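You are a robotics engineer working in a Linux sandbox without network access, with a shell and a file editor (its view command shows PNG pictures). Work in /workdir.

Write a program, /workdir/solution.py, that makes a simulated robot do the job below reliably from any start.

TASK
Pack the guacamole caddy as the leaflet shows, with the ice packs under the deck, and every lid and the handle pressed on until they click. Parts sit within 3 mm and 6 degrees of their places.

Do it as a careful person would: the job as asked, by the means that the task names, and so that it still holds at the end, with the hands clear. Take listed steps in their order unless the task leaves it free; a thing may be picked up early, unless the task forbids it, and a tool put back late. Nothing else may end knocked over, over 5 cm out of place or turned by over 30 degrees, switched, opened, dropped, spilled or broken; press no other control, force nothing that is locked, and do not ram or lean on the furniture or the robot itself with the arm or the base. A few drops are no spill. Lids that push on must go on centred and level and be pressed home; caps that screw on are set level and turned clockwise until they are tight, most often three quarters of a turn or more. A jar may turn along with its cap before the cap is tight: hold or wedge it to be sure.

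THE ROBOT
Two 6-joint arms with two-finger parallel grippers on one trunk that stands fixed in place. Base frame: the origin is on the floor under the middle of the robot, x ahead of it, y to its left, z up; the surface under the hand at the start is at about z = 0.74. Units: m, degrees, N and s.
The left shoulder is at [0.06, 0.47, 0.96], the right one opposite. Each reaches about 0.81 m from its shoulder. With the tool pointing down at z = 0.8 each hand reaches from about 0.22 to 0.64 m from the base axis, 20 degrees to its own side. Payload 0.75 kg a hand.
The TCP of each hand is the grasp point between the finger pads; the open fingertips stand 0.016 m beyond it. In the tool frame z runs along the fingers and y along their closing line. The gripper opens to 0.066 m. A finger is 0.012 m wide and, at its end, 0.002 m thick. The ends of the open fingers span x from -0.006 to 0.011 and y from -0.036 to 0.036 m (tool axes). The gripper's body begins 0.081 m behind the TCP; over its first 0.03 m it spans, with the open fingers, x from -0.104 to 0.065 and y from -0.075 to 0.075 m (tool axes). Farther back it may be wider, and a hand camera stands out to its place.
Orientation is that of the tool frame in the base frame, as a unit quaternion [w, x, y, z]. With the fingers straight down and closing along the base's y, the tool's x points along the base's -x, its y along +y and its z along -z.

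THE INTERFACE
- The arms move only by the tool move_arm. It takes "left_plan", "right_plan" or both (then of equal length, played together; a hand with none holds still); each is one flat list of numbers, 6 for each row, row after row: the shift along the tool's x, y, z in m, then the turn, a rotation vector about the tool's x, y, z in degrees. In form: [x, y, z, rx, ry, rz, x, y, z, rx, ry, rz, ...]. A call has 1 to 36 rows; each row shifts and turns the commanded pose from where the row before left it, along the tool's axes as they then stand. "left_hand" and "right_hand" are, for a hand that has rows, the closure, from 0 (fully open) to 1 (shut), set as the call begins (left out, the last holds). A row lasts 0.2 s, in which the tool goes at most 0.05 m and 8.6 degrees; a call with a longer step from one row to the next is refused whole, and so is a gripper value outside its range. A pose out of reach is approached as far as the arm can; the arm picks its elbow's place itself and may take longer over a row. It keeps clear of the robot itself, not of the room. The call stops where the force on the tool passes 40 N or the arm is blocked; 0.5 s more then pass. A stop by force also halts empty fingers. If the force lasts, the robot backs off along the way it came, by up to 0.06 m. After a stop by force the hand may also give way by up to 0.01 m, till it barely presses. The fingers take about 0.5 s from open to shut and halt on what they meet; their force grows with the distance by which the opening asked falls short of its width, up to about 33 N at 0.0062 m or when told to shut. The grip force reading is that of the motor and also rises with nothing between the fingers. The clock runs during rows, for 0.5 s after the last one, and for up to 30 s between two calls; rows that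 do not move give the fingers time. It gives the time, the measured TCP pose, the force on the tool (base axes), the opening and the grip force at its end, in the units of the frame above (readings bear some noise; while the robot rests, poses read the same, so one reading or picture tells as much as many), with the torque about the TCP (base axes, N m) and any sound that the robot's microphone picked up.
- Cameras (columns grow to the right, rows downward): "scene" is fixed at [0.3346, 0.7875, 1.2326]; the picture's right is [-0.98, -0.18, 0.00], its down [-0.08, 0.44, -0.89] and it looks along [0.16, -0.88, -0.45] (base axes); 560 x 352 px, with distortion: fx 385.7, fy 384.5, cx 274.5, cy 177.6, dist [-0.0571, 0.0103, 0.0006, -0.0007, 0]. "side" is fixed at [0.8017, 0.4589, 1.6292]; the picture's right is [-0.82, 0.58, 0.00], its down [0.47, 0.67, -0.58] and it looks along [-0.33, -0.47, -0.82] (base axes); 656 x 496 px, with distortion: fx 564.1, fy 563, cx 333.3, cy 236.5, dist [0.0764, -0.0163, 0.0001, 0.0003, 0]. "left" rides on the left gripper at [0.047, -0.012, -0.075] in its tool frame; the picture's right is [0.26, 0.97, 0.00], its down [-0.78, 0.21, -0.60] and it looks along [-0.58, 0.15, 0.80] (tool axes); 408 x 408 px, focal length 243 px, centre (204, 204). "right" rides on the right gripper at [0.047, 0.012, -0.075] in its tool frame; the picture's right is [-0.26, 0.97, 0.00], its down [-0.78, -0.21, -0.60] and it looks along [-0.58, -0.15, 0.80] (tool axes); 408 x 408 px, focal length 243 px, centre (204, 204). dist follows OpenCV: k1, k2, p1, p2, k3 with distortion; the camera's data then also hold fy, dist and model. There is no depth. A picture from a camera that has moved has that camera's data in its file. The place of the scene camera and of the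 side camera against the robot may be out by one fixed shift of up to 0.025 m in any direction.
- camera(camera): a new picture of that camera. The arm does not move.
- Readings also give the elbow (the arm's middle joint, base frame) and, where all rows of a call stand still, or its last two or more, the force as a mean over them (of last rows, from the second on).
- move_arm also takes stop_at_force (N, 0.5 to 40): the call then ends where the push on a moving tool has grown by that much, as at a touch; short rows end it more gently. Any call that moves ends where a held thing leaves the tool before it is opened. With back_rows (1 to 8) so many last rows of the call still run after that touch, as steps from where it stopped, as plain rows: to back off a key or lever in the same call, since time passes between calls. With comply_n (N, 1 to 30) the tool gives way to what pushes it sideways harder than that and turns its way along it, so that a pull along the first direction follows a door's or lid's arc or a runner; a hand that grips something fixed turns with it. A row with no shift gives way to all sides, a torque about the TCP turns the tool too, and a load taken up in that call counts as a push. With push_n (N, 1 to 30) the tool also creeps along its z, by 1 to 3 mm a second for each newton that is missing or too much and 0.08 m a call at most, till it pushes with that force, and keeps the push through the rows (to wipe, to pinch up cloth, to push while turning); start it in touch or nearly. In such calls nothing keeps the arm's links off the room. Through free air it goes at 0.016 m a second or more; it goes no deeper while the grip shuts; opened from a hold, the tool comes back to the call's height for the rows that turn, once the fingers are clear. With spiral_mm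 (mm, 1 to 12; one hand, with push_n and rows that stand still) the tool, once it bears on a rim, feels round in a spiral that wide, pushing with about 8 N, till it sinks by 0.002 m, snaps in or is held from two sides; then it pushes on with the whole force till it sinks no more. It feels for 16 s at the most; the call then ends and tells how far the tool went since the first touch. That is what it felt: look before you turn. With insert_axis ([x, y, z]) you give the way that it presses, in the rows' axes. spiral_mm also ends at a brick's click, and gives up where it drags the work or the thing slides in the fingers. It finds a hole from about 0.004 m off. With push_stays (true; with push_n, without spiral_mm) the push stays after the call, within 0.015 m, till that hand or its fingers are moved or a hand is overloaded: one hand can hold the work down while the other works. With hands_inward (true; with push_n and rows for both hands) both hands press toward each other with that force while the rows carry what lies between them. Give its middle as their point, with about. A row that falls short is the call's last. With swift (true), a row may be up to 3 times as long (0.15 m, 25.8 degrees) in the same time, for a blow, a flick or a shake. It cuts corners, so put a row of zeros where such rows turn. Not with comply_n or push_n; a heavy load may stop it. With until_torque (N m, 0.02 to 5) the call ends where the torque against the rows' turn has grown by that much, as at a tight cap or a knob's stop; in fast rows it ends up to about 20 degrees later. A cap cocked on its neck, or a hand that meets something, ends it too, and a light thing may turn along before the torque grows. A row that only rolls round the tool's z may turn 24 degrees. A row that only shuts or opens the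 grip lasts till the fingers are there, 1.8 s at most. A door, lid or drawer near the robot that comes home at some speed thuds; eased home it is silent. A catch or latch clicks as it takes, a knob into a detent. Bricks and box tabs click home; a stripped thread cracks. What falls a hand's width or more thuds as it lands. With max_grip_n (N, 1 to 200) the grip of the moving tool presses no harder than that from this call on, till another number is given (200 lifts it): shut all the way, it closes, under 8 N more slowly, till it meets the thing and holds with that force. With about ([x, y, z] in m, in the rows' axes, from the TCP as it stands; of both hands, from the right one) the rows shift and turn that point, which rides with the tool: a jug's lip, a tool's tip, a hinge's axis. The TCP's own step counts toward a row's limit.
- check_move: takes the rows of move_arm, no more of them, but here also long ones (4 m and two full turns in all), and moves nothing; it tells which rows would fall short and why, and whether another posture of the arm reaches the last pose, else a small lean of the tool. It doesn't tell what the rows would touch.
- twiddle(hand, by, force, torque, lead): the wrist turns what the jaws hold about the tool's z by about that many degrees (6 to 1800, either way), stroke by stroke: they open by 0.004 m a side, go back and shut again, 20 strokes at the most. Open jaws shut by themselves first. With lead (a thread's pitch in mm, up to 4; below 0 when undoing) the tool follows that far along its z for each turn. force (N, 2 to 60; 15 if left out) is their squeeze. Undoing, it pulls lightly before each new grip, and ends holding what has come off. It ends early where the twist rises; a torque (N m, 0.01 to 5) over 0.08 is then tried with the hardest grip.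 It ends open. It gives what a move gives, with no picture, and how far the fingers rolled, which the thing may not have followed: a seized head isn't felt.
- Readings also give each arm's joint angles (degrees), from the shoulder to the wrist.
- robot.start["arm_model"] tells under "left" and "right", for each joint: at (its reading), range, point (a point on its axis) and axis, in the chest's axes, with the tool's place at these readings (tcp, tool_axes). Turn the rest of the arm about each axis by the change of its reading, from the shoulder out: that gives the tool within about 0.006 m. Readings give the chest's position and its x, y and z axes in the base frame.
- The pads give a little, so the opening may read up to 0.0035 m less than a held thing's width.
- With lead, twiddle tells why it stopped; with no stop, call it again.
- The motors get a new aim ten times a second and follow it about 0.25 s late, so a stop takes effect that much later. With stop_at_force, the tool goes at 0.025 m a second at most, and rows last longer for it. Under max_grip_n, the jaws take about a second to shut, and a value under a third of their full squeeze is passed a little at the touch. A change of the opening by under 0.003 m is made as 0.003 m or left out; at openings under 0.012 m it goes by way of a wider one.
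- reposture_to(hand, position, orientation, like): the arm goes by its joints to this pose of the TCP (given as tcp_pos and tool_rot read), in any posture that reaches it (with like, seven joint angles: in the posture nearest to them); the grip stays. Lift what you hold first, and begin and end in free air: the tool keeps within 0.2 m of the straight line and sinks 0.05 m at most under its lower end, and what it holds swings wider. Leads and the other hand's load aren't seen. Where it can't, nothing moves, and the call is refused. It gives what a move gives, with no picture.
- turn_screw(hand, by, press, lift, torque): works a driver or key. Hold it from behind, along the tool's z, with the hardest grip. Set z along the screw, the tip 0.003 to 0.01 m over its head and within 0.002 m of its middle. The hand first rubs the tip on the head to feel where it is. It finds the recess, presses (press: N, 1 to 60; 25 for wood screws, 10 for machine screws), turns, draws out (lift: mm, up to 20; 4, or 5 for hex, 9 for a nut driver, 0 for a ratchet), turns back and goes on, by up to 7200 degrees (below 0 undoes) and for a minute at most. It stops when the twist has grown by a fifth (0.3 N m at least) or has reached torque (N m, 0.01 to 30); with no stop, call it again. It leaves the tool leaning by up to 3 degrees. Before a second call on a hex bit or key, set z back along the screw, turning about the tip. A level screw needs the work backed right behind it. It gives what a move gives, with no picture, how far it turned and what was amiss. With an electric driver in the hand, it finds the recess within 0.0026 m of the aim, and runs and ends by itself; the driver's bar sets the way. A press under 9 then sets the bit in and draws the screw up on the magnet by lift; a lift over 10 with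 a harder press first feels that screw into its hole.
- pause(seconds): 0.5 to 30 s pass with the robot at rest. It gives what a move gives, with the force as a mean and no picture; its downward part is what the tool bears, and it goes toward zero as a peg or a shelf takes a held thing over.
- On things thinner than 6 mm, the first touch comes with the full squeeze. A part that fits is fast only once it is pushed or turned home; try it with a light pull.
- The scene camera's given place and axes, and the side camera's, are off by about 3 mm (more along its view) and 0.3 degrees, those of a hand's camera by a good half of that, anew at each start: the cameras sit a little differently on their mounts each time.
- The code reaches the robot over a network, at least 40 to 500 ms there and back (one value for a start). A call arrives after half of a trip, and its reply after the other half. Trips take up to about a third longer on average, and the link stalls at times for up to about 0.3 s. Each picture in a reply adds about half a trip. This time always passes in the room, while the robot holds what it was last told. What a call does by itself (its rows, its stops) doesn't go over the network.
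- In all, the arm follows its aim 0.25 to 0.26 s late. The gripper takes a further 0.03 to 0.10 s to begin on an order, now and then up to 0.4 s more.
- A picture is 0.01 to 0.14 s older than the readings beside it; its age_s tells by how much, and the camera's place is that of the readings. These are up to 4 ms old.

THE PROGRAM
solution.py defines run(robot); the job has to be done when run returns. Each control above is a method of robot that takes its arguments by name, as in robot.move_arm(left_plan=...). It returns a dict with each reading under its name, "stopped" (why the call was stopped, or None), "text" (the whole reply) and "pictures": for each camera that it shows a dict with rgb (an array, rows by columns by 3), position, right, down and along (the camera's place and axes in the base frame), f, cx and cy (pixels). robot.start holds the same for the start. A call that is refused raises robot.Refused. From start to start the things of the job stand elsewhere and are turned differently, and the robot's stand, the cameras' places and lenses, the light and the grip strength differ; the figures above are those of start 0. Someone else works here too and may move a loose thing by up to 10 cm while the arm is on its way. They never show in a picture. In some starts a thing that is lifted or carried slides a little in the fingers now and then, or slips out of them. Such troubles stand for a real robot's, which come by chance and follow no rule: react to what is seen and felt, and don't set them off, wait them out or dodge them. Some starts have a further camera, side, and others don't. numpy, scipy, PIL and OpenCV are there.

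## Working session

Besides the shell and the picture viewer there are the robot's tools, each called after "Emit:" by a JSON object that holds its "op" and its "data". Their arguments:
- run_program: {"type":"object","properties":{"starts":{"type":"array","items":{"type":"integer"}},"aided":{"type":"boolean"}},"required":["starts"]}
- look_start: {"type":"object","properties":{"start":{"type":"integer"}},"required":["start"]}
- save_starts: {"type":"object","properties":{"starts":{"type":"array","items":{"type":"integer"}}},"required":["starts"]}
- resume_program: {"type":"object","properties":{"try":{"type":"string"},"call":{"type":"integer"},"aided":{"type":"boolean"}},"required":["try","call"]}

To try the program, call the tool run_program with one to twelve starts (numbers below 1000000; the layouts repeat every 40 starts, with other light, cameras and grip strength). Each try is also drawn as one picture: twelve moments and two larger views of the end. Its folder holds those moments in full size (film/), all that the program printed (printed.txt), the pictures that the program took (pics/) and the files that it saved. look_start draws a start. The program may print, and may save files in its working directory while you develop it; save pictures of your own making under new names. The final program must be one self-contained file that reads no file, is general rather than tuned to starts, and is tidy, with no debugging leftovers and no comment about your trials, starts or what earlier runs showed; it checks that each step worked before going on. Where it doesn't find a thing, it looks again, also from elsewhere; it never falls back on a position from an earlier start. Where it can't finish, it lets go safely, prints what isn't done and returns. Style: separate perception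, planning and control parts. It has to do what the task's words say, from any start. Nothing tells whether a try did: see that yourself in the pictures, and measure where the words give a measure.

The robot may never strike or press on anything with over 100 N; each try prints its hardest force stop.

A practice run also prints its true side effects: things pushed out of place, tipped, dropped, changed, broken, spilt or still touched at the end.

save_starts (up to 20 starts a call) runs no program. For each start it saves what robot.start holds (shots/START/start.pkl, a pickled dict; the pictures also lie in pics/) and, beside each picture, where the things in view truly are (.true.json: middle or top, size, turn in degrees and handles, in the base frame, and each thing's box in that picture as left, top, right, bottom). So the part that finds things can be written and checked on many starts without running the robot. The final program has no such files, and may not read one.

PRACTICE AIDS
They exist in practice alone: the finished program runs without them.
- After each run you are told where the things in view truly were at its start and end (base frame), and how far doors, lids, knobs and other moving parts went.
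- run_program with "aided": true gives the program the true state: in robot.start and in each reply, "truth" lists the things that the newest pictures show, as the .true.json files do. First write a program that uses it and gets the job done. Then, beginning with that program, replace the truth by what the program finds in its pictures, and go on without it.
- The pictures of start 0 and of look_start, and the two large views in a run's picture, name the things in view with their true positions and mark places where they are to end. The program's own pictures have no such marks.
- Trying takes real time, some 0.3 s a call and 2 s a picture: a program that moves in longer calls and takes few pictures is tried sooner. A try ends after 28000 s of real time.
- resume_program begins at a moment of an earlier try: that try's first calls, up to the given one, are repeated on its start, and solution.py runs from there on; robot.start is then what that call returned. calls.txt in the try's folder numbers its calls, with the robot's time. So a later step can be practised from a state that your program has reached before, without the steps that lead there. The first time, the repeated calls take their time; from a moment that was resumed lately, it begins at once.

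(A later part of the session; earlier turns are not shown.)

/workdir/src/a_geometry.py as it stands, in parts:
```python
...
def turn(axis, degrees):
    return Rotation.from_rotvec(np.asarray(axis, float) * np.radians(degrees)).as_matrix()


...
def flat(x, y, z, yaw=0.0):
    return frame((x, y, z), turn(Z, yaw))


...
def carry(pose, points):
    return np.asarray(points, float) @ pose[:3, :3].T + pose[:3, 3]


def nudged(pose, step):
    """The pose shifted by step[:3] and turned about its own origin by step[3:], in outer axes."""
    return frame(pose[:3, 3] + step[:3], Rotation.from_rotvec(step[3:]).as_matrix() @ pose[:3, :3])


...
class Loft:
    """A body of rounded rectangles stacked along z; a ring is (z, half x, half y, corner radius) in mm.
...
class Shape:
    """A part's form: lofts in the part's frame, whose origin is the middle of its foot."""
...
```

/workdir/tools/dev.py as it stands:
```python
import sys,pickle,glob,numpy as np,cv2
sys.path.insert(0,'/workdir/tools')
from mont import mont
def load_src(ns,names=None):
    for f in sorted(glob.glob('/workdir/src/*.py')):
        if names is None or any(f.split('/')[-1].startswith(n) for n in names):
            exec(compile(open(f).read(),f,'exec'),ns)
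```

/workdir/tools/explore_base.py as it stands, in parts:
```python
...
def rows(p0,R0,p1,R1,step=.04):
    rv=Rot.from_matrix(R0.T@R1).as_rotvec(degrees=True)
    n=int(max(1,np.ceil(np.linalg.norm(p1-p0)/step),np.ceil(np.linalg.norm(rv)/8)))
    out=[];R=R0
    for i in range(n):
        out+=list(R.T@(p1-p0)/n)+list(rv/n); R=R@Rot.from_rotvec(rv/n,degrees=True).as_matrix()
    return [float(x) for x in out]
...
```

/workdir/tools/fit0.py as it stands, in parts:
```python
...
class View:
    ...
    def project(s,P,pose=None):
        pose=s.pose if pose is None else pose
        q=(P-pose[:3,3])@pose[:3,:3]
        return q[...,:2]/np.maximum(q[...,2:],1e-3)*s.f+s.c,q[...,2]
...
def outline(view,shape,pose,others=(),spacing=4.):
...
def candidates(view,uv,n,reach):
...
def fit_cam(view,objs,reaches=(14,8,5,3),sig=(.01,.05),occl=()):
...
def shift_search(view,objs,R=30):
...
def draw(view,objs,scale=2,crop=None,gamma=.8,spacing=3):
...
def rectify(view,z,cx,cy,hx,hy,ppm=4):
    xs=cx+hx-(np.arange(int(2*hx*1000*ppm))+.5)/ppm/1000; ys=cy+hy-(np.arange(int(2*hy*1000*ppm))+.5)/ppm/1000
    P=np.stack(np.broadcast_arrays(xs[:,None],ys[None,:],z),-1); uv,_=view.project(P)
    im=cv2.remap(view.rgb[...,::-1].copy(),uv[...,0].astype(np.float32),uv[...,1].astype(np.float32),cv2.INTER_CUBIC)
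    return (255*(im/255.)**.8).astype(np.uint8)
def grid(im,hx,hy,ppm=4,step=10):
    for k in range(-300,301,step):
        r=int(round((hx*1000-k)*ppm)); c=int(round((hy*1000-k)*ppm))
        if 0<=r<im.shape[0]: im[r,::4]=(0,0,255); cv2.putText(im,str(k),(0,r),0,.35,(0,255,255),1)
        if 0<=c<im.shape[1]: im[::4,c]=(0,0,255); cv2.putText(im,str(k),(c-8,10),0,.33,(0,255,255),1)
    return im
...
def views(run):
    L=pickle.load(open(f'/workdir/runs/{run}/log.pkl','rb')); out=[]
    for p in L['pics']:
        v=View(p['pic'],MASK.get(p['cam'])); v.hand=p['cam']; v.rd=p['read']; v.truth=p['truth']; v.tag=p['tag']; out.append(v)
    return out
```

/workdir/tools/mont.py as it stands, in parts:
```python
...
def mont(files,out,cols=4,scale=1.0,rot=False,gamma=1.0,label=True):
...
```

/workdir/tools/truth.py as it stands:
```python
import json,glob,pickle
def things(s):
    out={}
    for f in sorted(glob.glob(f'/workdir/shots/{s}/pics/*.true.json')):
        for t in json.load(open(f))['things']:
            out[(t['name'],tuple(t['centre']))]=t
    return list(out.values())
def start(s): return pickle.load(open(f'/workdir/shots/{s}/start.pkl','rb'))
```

View /workdir/view/a.png

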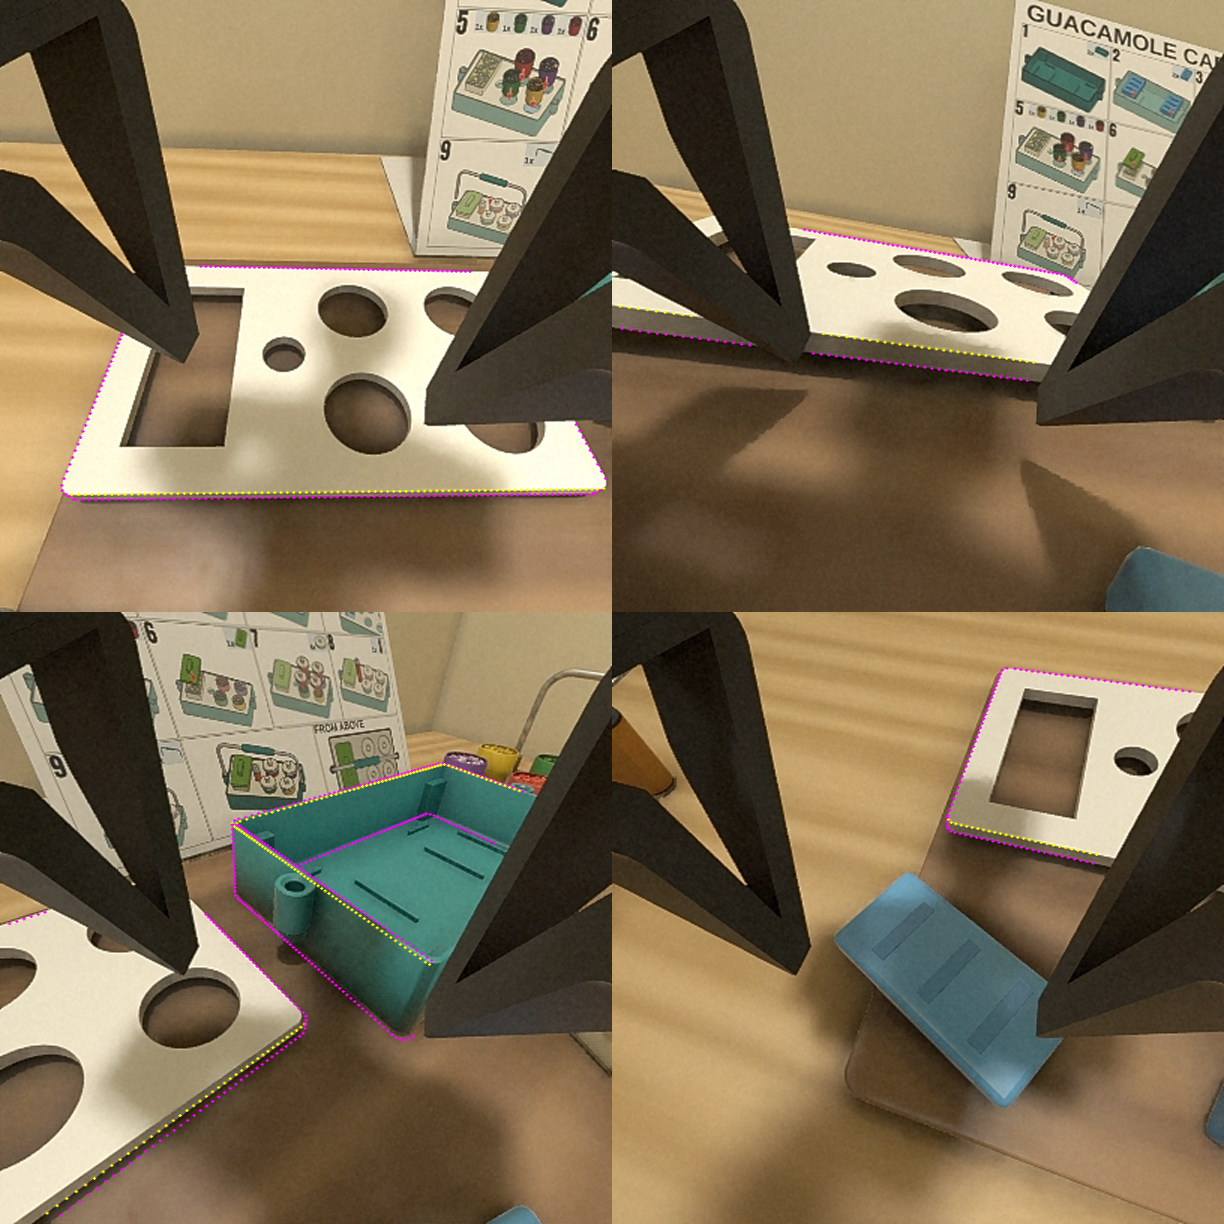

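View /workdir/view/b.png

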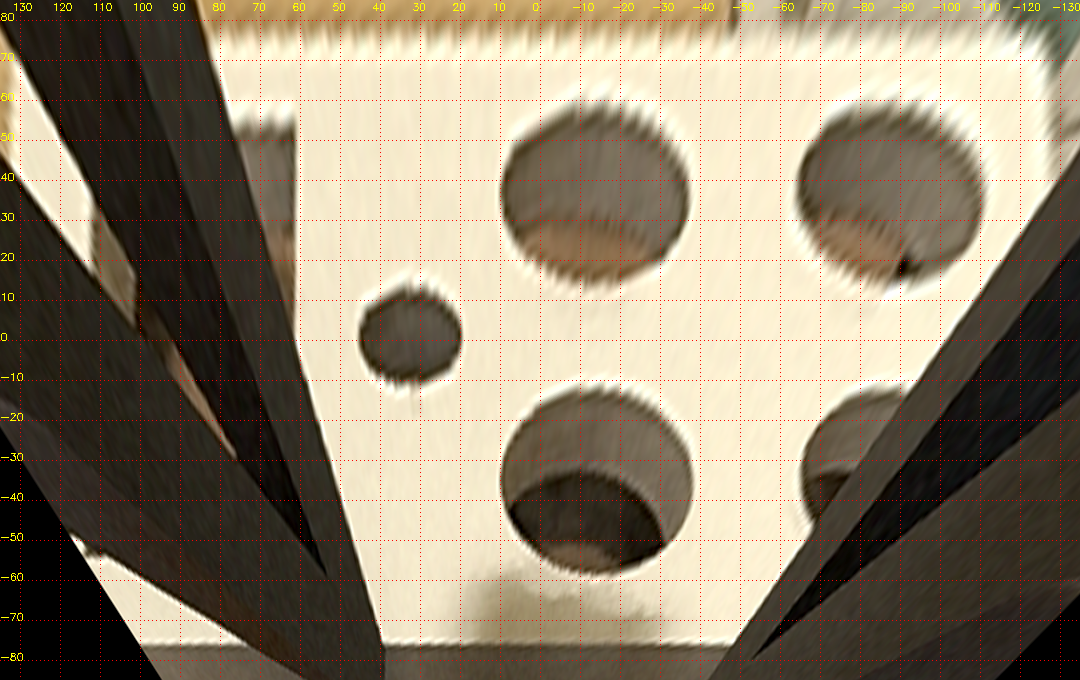

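```bash
cd /workdir; cat > tools/geo.py <<'E'
from fit0 import *
G=dict(dk_r=5,h_x=36,h_y1=-14,h_y2=-88,h_r=23.7,s_y=32,s_r=12.7,t_y=86,t_a=55.5,t_b=25.5,
 b_b=131,b_r=7,b_h=57,bi_a=77,bi_b=128,b_floor=3,so_y=141.5,so_r=9,so_ri=5.6,so_z0=25,so_z1=57,
 l_a=8,l_b=10,l_z=45,
 c_r0=21,c_r1=23,c_z=25,c_r2=24.5,c_r3=25,c_ri=23.5,
 ld_r=28.5,ld_z=10,ld_bev=1.5,ld_k=8,
 tb_in=2.5,tb_in1=2,tb_z=25,tb_r=5,
 cv_z=10,cv_r=5,cv_bev=2,cv_ka=7,cv_kb=22,
 ic_r=4,ic_bev=3,sh_r=11.5,sh_z=80,sh_r2=12,hd_y=141.5,hd_r=5,hd_g=45,hd_bend=25)
def bevel(z,a,b,r,e,up=True,n=3):
    t=np.radians(np.linspace(0,90,n+1))
    R=[(z-e+e*np.sin(k) if up else z+e-e*np.sin(k),a-e+e*np.cos(k),b-e+e*np.cos(k),max(r-e+e*np.cos(k),.2)) for k in t]
    return R if up else R[::-1]
def build(G):
    g=type('g',(),G); S={}
    hole=lambda r,x,y: Loft([(0,r),(8,r)],'white',(x,y,0),hollow=True,creases=(1,))
    S['deck']=Shape(Loft([(0,76,127,g.dk_r),(8,76,127,g.dk_r)],'white',creases=(1,)),*[hole(g.h_r,s*g.h_x,y) for s in(-1,1) for y in(g.h_y1,g.h_y2)],hole(g.s_r,0,g.s_y),Loft([(0,g.t_a,g.t_b,.3),(8,g.t_a,g.t_b,.3)],'white',(0,g.t_y,0),hollow=True,creases=(1,)))
    S['base']=Shape(Loft([(0,80,g.b_b,g.b_r),(g.b_h,80,g.b_b,g.b_r)],'teal',creases=(1,)),Loft([(g.b_floor,g.bi_a,g.bi_b,g.b_r-3),(g.b_h,g.bi_a,g.bi_b,g.b_r-3)],'teal',hollow=True,creases=(1,),unseen=(0,)),
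       *[Loft([(g.so_z0,g.so_r),(g.so_z1,g.so_r)],'teal',(0,s*g.so_y,0),creases=(1,)) for s in(-1,1)],*[Loft([(g.so_z0+3,g.so_ri),(g.so_z1,g.so_ri)],'teal',(0,s*g.so_y,0),creases=(1,),hollow=True) for s in(-1,1)])
    S['cup']=Shape(Loft([(0,g.c_r0),(g.c_z,g.c_r1),(g.c_z+.01,g.c_r2),(50,g.c_r3)],'red',creases=(3,)))
    S['lid']=Shape(Loft([(0,g.ld_r,g.ld_r,g.ld_r)]+bevel(g.ld_z,g.ld_r,g.ld_r,g.ld_r,g.ld_bev)+[(g.ld_z,g.ld_k),(24,g.ld_k)],'white',creases=(-1,)))
    S['tub']=Shape(Loft([(0,27-g.tb_in,57-g.tb_in,g.tb_r-1.5),(g.tb_z,27-g.tb_in1,57-g.tb_in1,g.tb_r-1.5),(g.tb_z+.01,27,57,g.tb_r),(50,27,57,g.tb_r)],'cream',creases=(3,)))
    S['cover']=Shape(Loft([(0,30.5,60.5,g.cv_r)]+bevel(g.cv_z,30.5,60.5,g.cv_r,g.cv_bev),'lime'),Loft([(g.cv_z,g.cv_ka,g.cv_kb,2)]+bevel(24,g.cv_ka,g.cv_kb,2,1.5),'lime',unseen=(0,)))
    S['ice']=Shape(Loft(bevel(0,27.5,55,g.ic_r,g.ic_bev,False)+bevel(18,27.5,55,g.ic_r,g.ic_bev),'blue'))
    S['shaker']=Shape(Loft([(0,g.sh_r),(g.sh_z,g.sh_r),(g.sh_z+.01,g.sh_r2)]+bevel(96,g.sh_r2,g.sh_r2,g.sh_r2,4),'orange',unseen=(0,)))
    alongy=turn(X,-90)
    S['handle']=Shape(*[Loft([(0,g.hd_r),(135-g.hd_bend,g.hd_r)],'steel',(0,s*g.hd_y,0),unseen=(0,1)) for s in(-1,1)],Loft([(-g.hd_y+g.hd_bend,g.hd_r),(g.hd_y-g.hd_bend,g.hd_r)],'steel',(0,0,135),alongy,unseen=(0,1)),Loft([(-g.hd_g,11),(g.hd_g,11)],'teal',(0,0,135),alongy))
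    return S
KIND={'ice':'ice','deck':'deck','guacamole':'tub','cup lid':'lid','cover':'cover','shaker':'shaker','handle':'handle','caddy':'base',' cup':'cup'}
def scene(truth):
    out=[]
    for t in truth:
        k=next((v for n,v in KIND.items() if n in t['name']),None)
        if k is None or t['tilt']>2: continue
        yaw=t['yaw']+(90 if k in('deck','base','handle') else 0)
        out.append((k,flat(*t['centre'][:2],t['foot_top_z'][0],yaw)))
    return out
def bundle(V,scenes,G,free,iters=3,reach=3,verbose=True):
    for it in range(iters):
        S=build(G); SP={k:build({**G,k:G[k]+.05}) for k in free}
        nP=len(free); H=np.eye(nP)/2.**2; b=np.zeros(nP); keep=[]
        for v,sc in zip(V,scenes):
            objs=[(S[k],p) for k,p in sc]; rows=[]
            for k,p in sc:
                o=outline(v,S[k],p,[q for q in objs if q[1] is not p],3)
                if len(o['uv'])<3: continue
                A,B=S[k].lines[:2]; li=o['line']; fr=np.linalg.norm(o['P']-A[li],axis=1)/np.linalg.norm(B[li]-A[li],axis=1)
                W=carry(p,o['P']); off,s=candidates(v,o['uv'],o['n'],reach)
                sg=reach/3; w=s*np.exp(-off**2/2/sg**2); w/=w.sum(1,keepdims=True)+.15
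                Jc=np.stack([((v.project(W,nudged(v.pose,e*1e-5))[0]-o['uv'])*o['n']).sum(1) for e in np.eye(6)],1)/1e-5
                Jp=np.zeros((len(W),nP))
                for j,name in enumerate(free):
                    A2,B2=SP[name][k].lines[:2]
                    if A2.shape!=A.shape or np.allclose(A2,A,atol=1e-9): continue
                    Jp[:,j]=((v.project(carry(p,A2[li]+(B2[li]-A2[li])*fr[:,None]))[0]-o['uv'])*o['n']).sum(1)/.05
                rows.append((Jc,Jp,w.sum(1),(w*off).sum(1)))
            Jc,Jp,ws,r=(np.concatenate(x) for x in zip(*rows))
            L=np.diag(np.repeat(1/np.array([.01,.05])**2,3))
            Hcc=(Jc.T*ws)@Jc+L; Hcp=(Jc.T*ws)@Jp; bc=Jc.T@r-L@gap(v.pose,v.read); K=np.linalg.inv(Hcc)
            H+=(Jp.T*ws)@Jp-Hcp.T@K@Hcp; b+=Jp.T@r-Hcp.T@K@bc; keep.append((K,Hcp,bc))
        d=np.linalg.solve(H,b)*1.3
        for v,(K,Hcp,bc) in zip(V,keep): v.pose=nudged(v.pose,K@(bc-Hcp@d))
        for k,x in zip(free,d): G[k]+=x
    if verbose: print(' '.join(f'{k}={G[k]:.2f}({s:.2f})' for k,s in zip(free,np.sqrt(np.diag(np.linalg.inv(H))))))
E
cat > /tmp/t.py <<'E'
import sys; sys.path.insert(0,'/workdir/tools')
from geo import *
import truth
V=views('006_start0')[:31]
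sc=scene(truth.things(0)); S=build(G)
objs=[(S[k],p) for k,p in sc]
for i,v in enumerate(V):
    shift_search(v,objs); r=fit_cam(v,objs)
    print(i,v.hand,r['n'],round(r['inl'],2),(gap(v.pose,v.read)*[1e3,1e3,1e3,57.3,57.3,57.3]).round(1))
pickle.dump([v.pose for v in V],open('/tmp/poses.pkl','wb'))
mont([draw(V[i],objs,2) for i in (5,9,17+1,14)],'/workdir/view/a.png',2)
cv2.imwrite('/workdir/view/b.png',grid(rectify(V[1],.755,.62,-.1,.085,.135,4),.085,.135))
E
time python3 /tmp/t.py
```

```text
0 right 563 0.71 [-4.   1.5 -1.   1.7 -0.5 -0.4]
1 right 438 0.68 [-5.7  1.1 -1.1  1.9 -0.7 -0.3]
2 right 322 0.7 [-5.9  2.  -0.3  1.7 -0.6 -0.5]
3 right 476 0.78 [-5.5  2.9 -1.9  1.8 -0.7 -0.3]
4 right 434 0.73 [-5.3  2.1 -1.1  1.9 -0.6 -0.3]
5 right 514 0.72 [-5.  -0.7 -1.8  1.1 -1.2 -1.1]
6 right 831 0.71 [-5.3 -2.2 -2.5  1.6 -1.  -0.3]
7 right 507 0.74 [-6.8  2.2 -1.8  1.3 -1.8 -0.5]
8 right 511 0.7 [-6.3  3.3 -1.6  1.  -1.8 -0.6]
9 right 487 0.73 [-5.3  3.1 -1.7  1.  -1.6 -0.8]
10 right 352 0.72 [-4.3  3.9  1.2  1.1 -0.9 -1. ]
11 right 461 0.74 [-6.5  4.5 -1.9  1.8 -0.4 -0.2]
12 right 296 0.71 [-3.   4.7 -2.   1.4 -1.2 -0.3]
13 right 332 0.7 [-5.1  4.1 -2.3  0.9 -1.9 -0.5]
14 right 423 0.75 [ 0.   2.6  0.7  1.2 -1.5 -0.5]
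15 right 614 0.62 [-4.7  4.5  2.2  1.7 -0.5 -0.8]
16 right 500 0.74 [-9.4  3.   1.5  2.   0.1 -0. ]
17 right 558 0.72 [-8.6  6.5  0.4  1.8 -0.1 -0.8]
18 left 544 0.6 [ 0.5 -1.  -1.9 -0.5 -0.8  3.8]
19 left 502 0.74 [ 0.   2.4 -1.7 -1.6 -0.5  3.4]
20 left 308 0.8 [-2.8 -2.8  2.1 -2.2  0.4  3.3]
21 left 542 0.72 [-0.5 -4.1  2.6 -0.8  0.6  3.7]
22 left 613 0.7 [-3.  -3.8  0.6 -0.4  0.3  3.9]
23 left 569 0.72 [-0.7 -2.8 -1.1  0.4 -0.7  3.7]
24 left 326 0.7 [ 0.5 -5.6 -1.7  1.3 -0.7  4.8]
25 left 441 0.79 [-2.8 -3.4  0.5 -1.8  0.2  3.2]
26 left 255 0.69 [ -1.8 -15.4   3.5   1.3  -0.5   4.8]
27 right 566 0.63 [-4.9  3.  -0.4  1.8 -0.9 -0.3]
28 right 820 0.73 [-4.8 -2.  -1.8  1.6 -0.7 -0.5]
29 right 720 0.69 [-4.1  1.1 -1.8  1.5 -0.6 -0.7]
30 right 656 0.53 [ 0.3 -1.3 -2.   1.3  1.2 -0.9]
real	0m12.384s
user	0m11.900s
sys	0m0.640s
```

View /workdir/view/a.png

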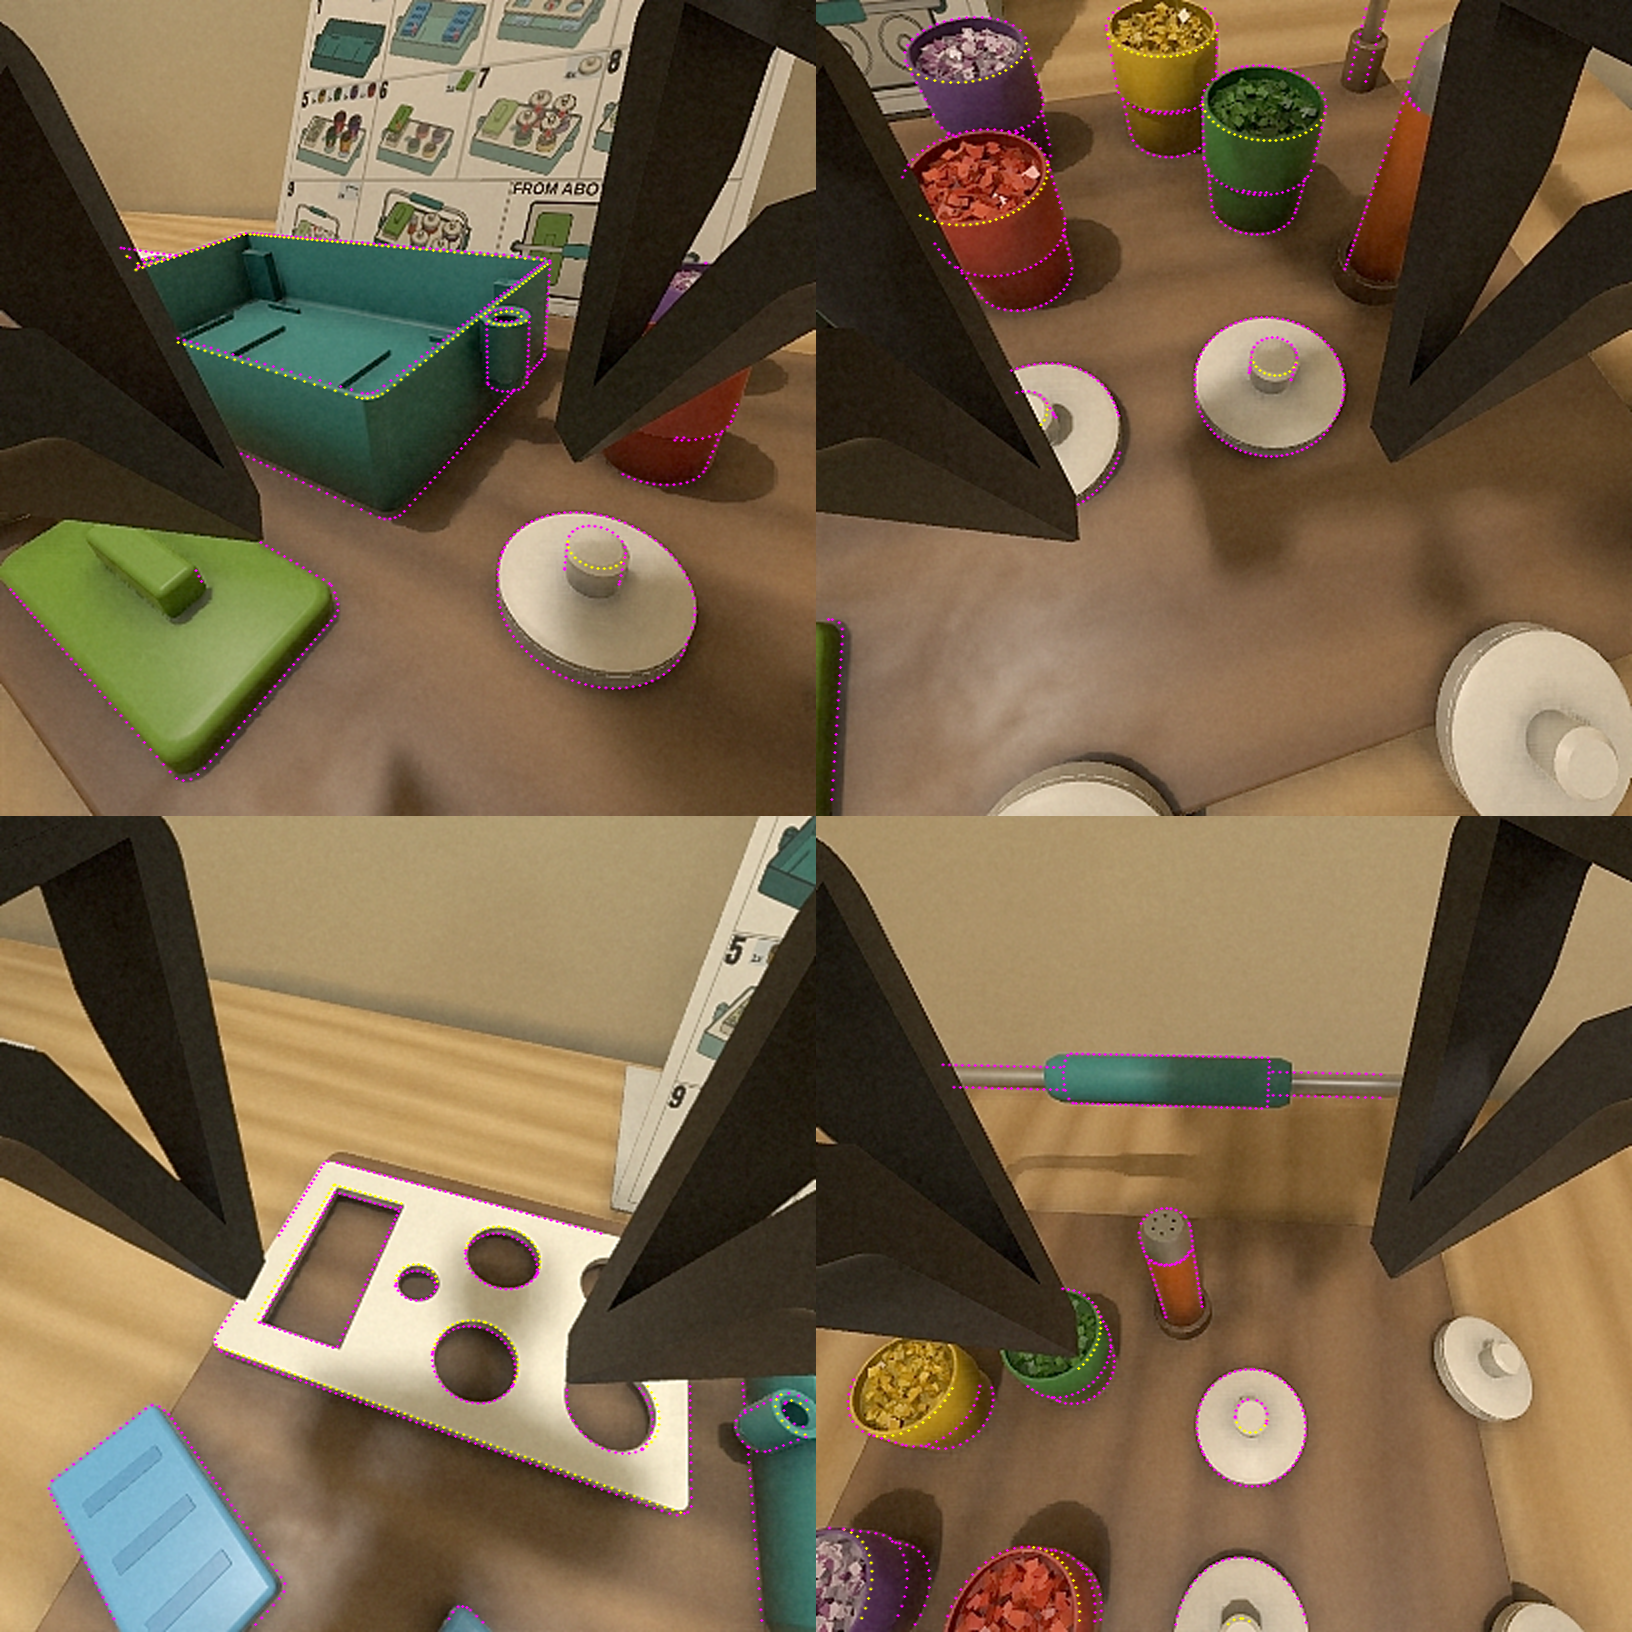

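View /workdir/view/b.png

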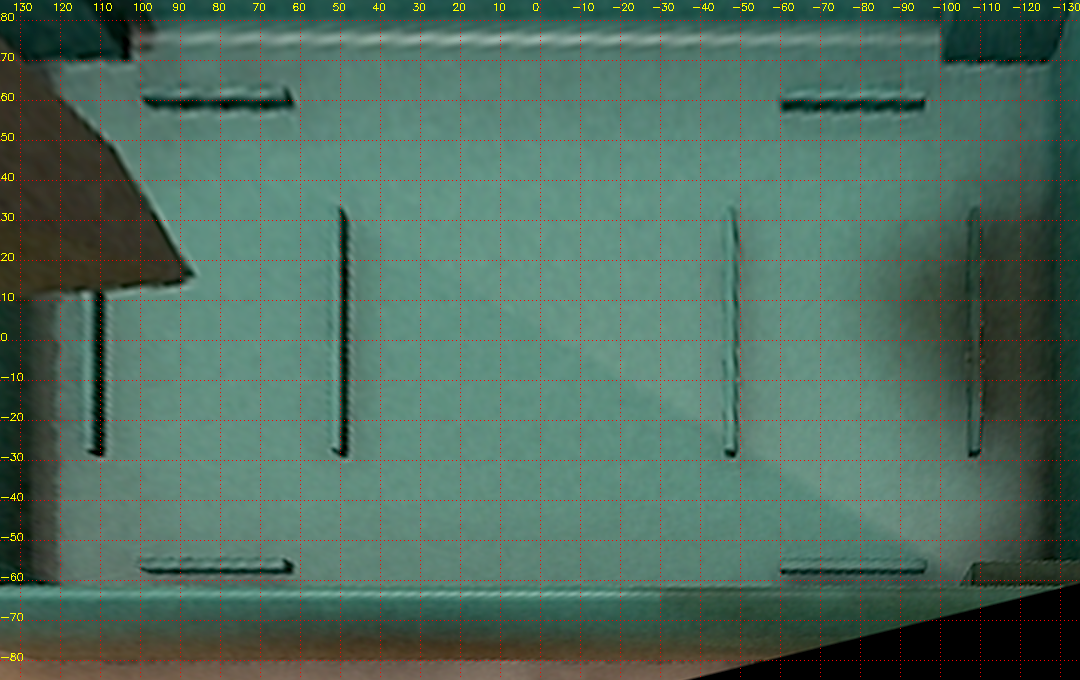

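```bash
cd /workdir; python3 - <<'E'
s=open('tools/geo.py').read()
s=s.replace("l_a=8,l_b=10,l_z=45,","l_x=70,l_y=101,l_z=47,b_bev=2,rb_y1=48.5,rb_y2=108.5,rb_x=57.5,rb_h=3,rb_w=1,rb_l=30,rb_l2=18,so_top=57,b_a=80,b_dr=0.01,ld_r0=28.5,ld_h=24,ld_kb=1,cv_b0=1,")
s=s.replace("""Loft([(0,80,g.b_b,g.b_r),(g.b_h,80,g.b_b,g.b_r)],'teal',creases=(1,))""","""Loft([(0,g.b_a-g.b_dr,g.b_b-g.b_dr,g.b_r),(g.b_h,g.b_a,g.b_b,g.b_r)],'teal',creases=(1,))""")
s=s.replace("""creases=(1,),hollow=True) for s in(-1,1)])
""","""creases=(1,),hollow=True) for s in(-1,1)],
       *[Loft([(g.b_floor,(77-g.l_x)/2,(128-g.l_y)/2,.1),(g.l_z,(77-g.l_x)/2,(128-g.l_y)/2,.1)],'teal',(sx*(77+g.l_x)/2,sy*(128+g.l_y)/2,0),creases=(1,)) for sx in(-1,1) for sy in(-1,1)],
       *[Loft([(g.b_floor,g.rb_l,g.rb_w,.1),(g.b_floor+g.rb_h,g.rb_l,g.rb_w,.1)],'teal',(0,sy*y,0),creases=(1,)) for y in(g.rb_y1,g.rb_y2) for sy in(-1,1)],
       *[Loft([(g.b_floor,g.rb_w,g.rb_l2,.1),(g.b_floor+g.rb_h,g.rb_w,g.rb_l2,.1)],'teal',(sx*g.rb_x,sy*(g.rb_y1+g.rb_y2)/2,0),creases=(1,)) for sx in(-1,1) for sy in(-1,1)])
""")
s=s.replace("Loft([(0,g.ld_r,g.ld_r,g.ld_r)]+bevel(g.ld_z,g.ld_r,g.ld_r,g.ld_r,g.ld_bev)+[(g.ld_z,g.ld_k),(24,g.ld_k)],'white',creases=(-1,))","Loft([(0,g.ld_r0),(g.ld_z,g.ld_r),(g.ld_z+.01,g.ld_k),(g.ld_h,g.ld_k)],'white',creases=(1,-1,))")
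s=s.replace("Loft([(0,30.5,60.5,g.cv_r)]+bevel","Loft(bevel(0,30.5,60.5,g.cv_r,g.cv_b0,False)+bevel").replace("hd_g=45","hd_g=55").replace(" ld_bev=1.5,"," ")
open('tools/geo.py','w').write(s)
E
cat > /tmp/t.py <<'E'
import sys; sys.path.insert(0,'/workdir/tools')
from geo import *
import truth
V=views('006_start0')[:30]
for v,p in zip(V,pickle.load(open('/tmp/poses.pkl','rb'))): v.pose=p
sc=scene(truth.things(0)); sc2=scene(V[15].truth+[t for t in truth.things(0) if 'mole' not in t['name']]); sc2=[x for x in sc if x[0]!='tub']+[x for x in sc2 if x[0]=='tub']
free=[k for k in G if k not in('hd_bend','ld_bev','so_top','b_bev','c_ri','ld_kb')]
scs=[sc if i<4 else sc2 for i in range(30)]
bundle(V,scs,G,free,3,5); bundle(V,scs,G,free,4,3); bundle(V,scs,G,free,3,2)
pickle.dump(([v.pose for v in V],G),open('/tmp/poses2.pkl','wb'))
S=build(G); objs=[(S[k],p) for k,p in sc2]
def cr(i,x0,y0,w): return draw(V[i],objs,540/w,(408-x0-w,408-y0-w,408-x0,408-y0),spacing=w/30)
mont([cr(5,190,110,100),cr(5,240,240,120),cr(22,130,150,130),cr(9,30,0,160),cr(17,100,130,160),cr(1,280,200,128),cr(5,0,220,180),cr(25,140,150,200),cr(12,90,0,220)],'/workdir/view/a.png',3)
E
time python3 /tmp/t.py
```

```text
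dk_r=7.03(0.31) h_x=35.82(0.04) h_y1=-15.98(0.08) h_y2=-87.89(0.07) h_r=22.87(0.03) s_y=28.93(0.14) s_r=12.30(0.09) t_y=82.15(0.10) t_a=54.38(0.11) t_b=24.89(0.07) b_b=130.39(0.04) b_r=5.75(0.14) b_h=56.94(0.04) bi_a=77.81(0.04) bi_b=128.64(0.04) b_floor=5.04(0.08) so_y=140.92(0.05) so_r=9.24(0.04) so_ri=5.48(0.08) so_z0=24.60(0.19) so_z1=56.54(0.07) l_x=68.65(0.05) l_y=100.76(0.07) l_z=44.93(0.08) rb_y1=48.11(0.04) rb_y2=108.42(0.05) rb_x=57.70(0.04) rb_h=0.60(0.08) rb_w=0.49(0.02) rb_l=29.36(0.19) rb_l2=17.67(0.22) b_a=79.01(0.04) b_dr=0.24(0.04) ld_r0=28.17(0.05) ld_h=22.55(0.12) cv_b0=1.01(0.18) c_r0=20.62(0.06) c_r1=24.11(0.10) c_z=25.59(0.08) c_r2=24.81(0.05) c_r3=23.53(0.04) ld_r=28.98(0.03) ld_z=8.58(0.08) ld_k=8.16(0.04) tb_in=2.86(0.06) tb_in1=3.09(0.20) tb_z=26.18(0.10) tb_r=6.61(0.16) cv_z=10.63(0.36) cv_r=7.90(0.25) cv_bev=3.79(0.51) cv_ka=6.27(0.06) cv_kb=23.43(0.09) ic_r=4.49(0.27) ic_bev=3.49(0.11) sh_r=11.61(0.06) sh_z=79.97(0.15) sh_r2=12.00(2.00) hd_y=141.03(0.13) hd_r=4.56(0.05) hd_g=52.68(0.19)
dk_r=6.73(0.33) h_x=35.97(0.04) h_y1=-15.98(0.08) h_y2=-87.93(0.07) h_r=23.23(0.03) s_y=28.98(0.14) s_r=12.58(0.09) t_y=82.05(0.10) t_a=54.95(0.11) t_b=25.13(0.07) b_b=130.14(0.04) b_r=4.84(0.15) b_h=56.80(0.04) bi_a=77.56(0.04) bi_b=128.74(0.05) b_floor=4.30(0.08) so_y=140.10(0.06) so_r=9.95(0.04) so_ri=5.13(0.08) so_z0=24.65(0.18) so_z1=55.99(0.07) l_x=68.18(0.05) l_y=100.43(0.08) l_z=43.53(0.08) rb_y1=48.01(0.04) rb_y2=108.38(0.05) rb_x=57.87(0.04) rb_h=1.57(0.09) rb_w=0.34(0.02) rb_l=30.10(0.22) rb_l2=17.83(0.26) b_a=79.29(0.04) b_dr=0.50(0.04) ld_r0=27.99(0.05) ld_h=21.81(0.12) cv_b0=1.67(0.18) c_r0=20.46(0.06) c_r1=24.75(0.06) c_z=26.12(0.08) c_r2=24.94(0.05) c_r3=23.48(0.04) ld_r=28.61(0.03) ld_z=8.77(0.08) ld_k=8.63(0.04) tb_in=3.25(0.06) tb_in1=3.27(0.20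) tb_z=27.42(0.10) tb_r=6.53(0.17) cv_z=10.29(0.36) cv_r=7.79(0.24) cv_bev=3.03(0.51) cv_ka=6.60(0.06) cv_kb=23.86(0.10) ic_r=4.47(0.28) ic_bev=3.85(0.11) sh_r=11.51(0.06) sh_z=80.09(0.15) sh_r2=12.00(2.00) hd_y=140.44(0.14) hd_r=4.80(0.05) hd_g=52.90(0.20)
dk_r=6.59(0.34) h_x=35.99(0.05) h_y1=-15.97(0.08) h_y2=-87.97(0.07) h_r=23.26(0.03) s_y=29.01(0.14) s_r=12.58(0.09) t_y=82.02(0.10) t_a=54.99(0.11) t_b=25.03(0.07) b_b=130.25(0.04) b_r=5.26(0.15) b_h=56.90(0.04) bi_a=77.52(0.04) bi_b=128.69(0.05) b_floor=3.89(0.09) so_y=139.97(0.06) so_r=10.18(0.05) so_ri=5.15(0.09) so_z0=25.12(0.20) so_z1=56.14(0.07) l_x=68.22(0.05) l_y=100.35(0.09) l_z=43.55(0.08) rb_y1=47.96(0.04) rb_y2=108.35(0.05) rb_x=57.87(0.04) rb_h=3.17(0.09) rb_w=0.22(0.03) rb_l=29.98(0.20) rb_l2=18.12(0.20) b_a=79.45(0.04) b_dr=0.69(0.05) ld_r0=27.99(0.05) ld_h=22.12(0.12) cv_b0=1.83(0.19) c_r0=20.45(0.06) c_r1=24.84(0.07) c_z=26.29(0.08) c_r2=25.01(0.06) c_r3=23.16(0.04) ld_r=28.57(0.03) ld_z=8.78(0.08) ld_k=8.84(0.04) tb_in=3.42(0.07) tb_in1=3.37(0.21) tb_z=27.40(0.10) tb_r=6.42(0.18) cv_z=10.44(0.36) cv_r=7.92(0.25) cv_bev=3.13(0.51) cv_ka=6.69(0.06) cv_kb=24.04(0.10) ic_r=4.65(0.28) ic_bev=4.10(0.12) sh_r=11.56(0.07) sh_z=80.06(0.15) sh_r2=12.00(2.00) hd_y=140.12(0.15) hd_r=4.88(0.05) hd_g=52.76(0.25)
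real	0m19.879s
user	0m32.312s
sys	0m0.220s
```

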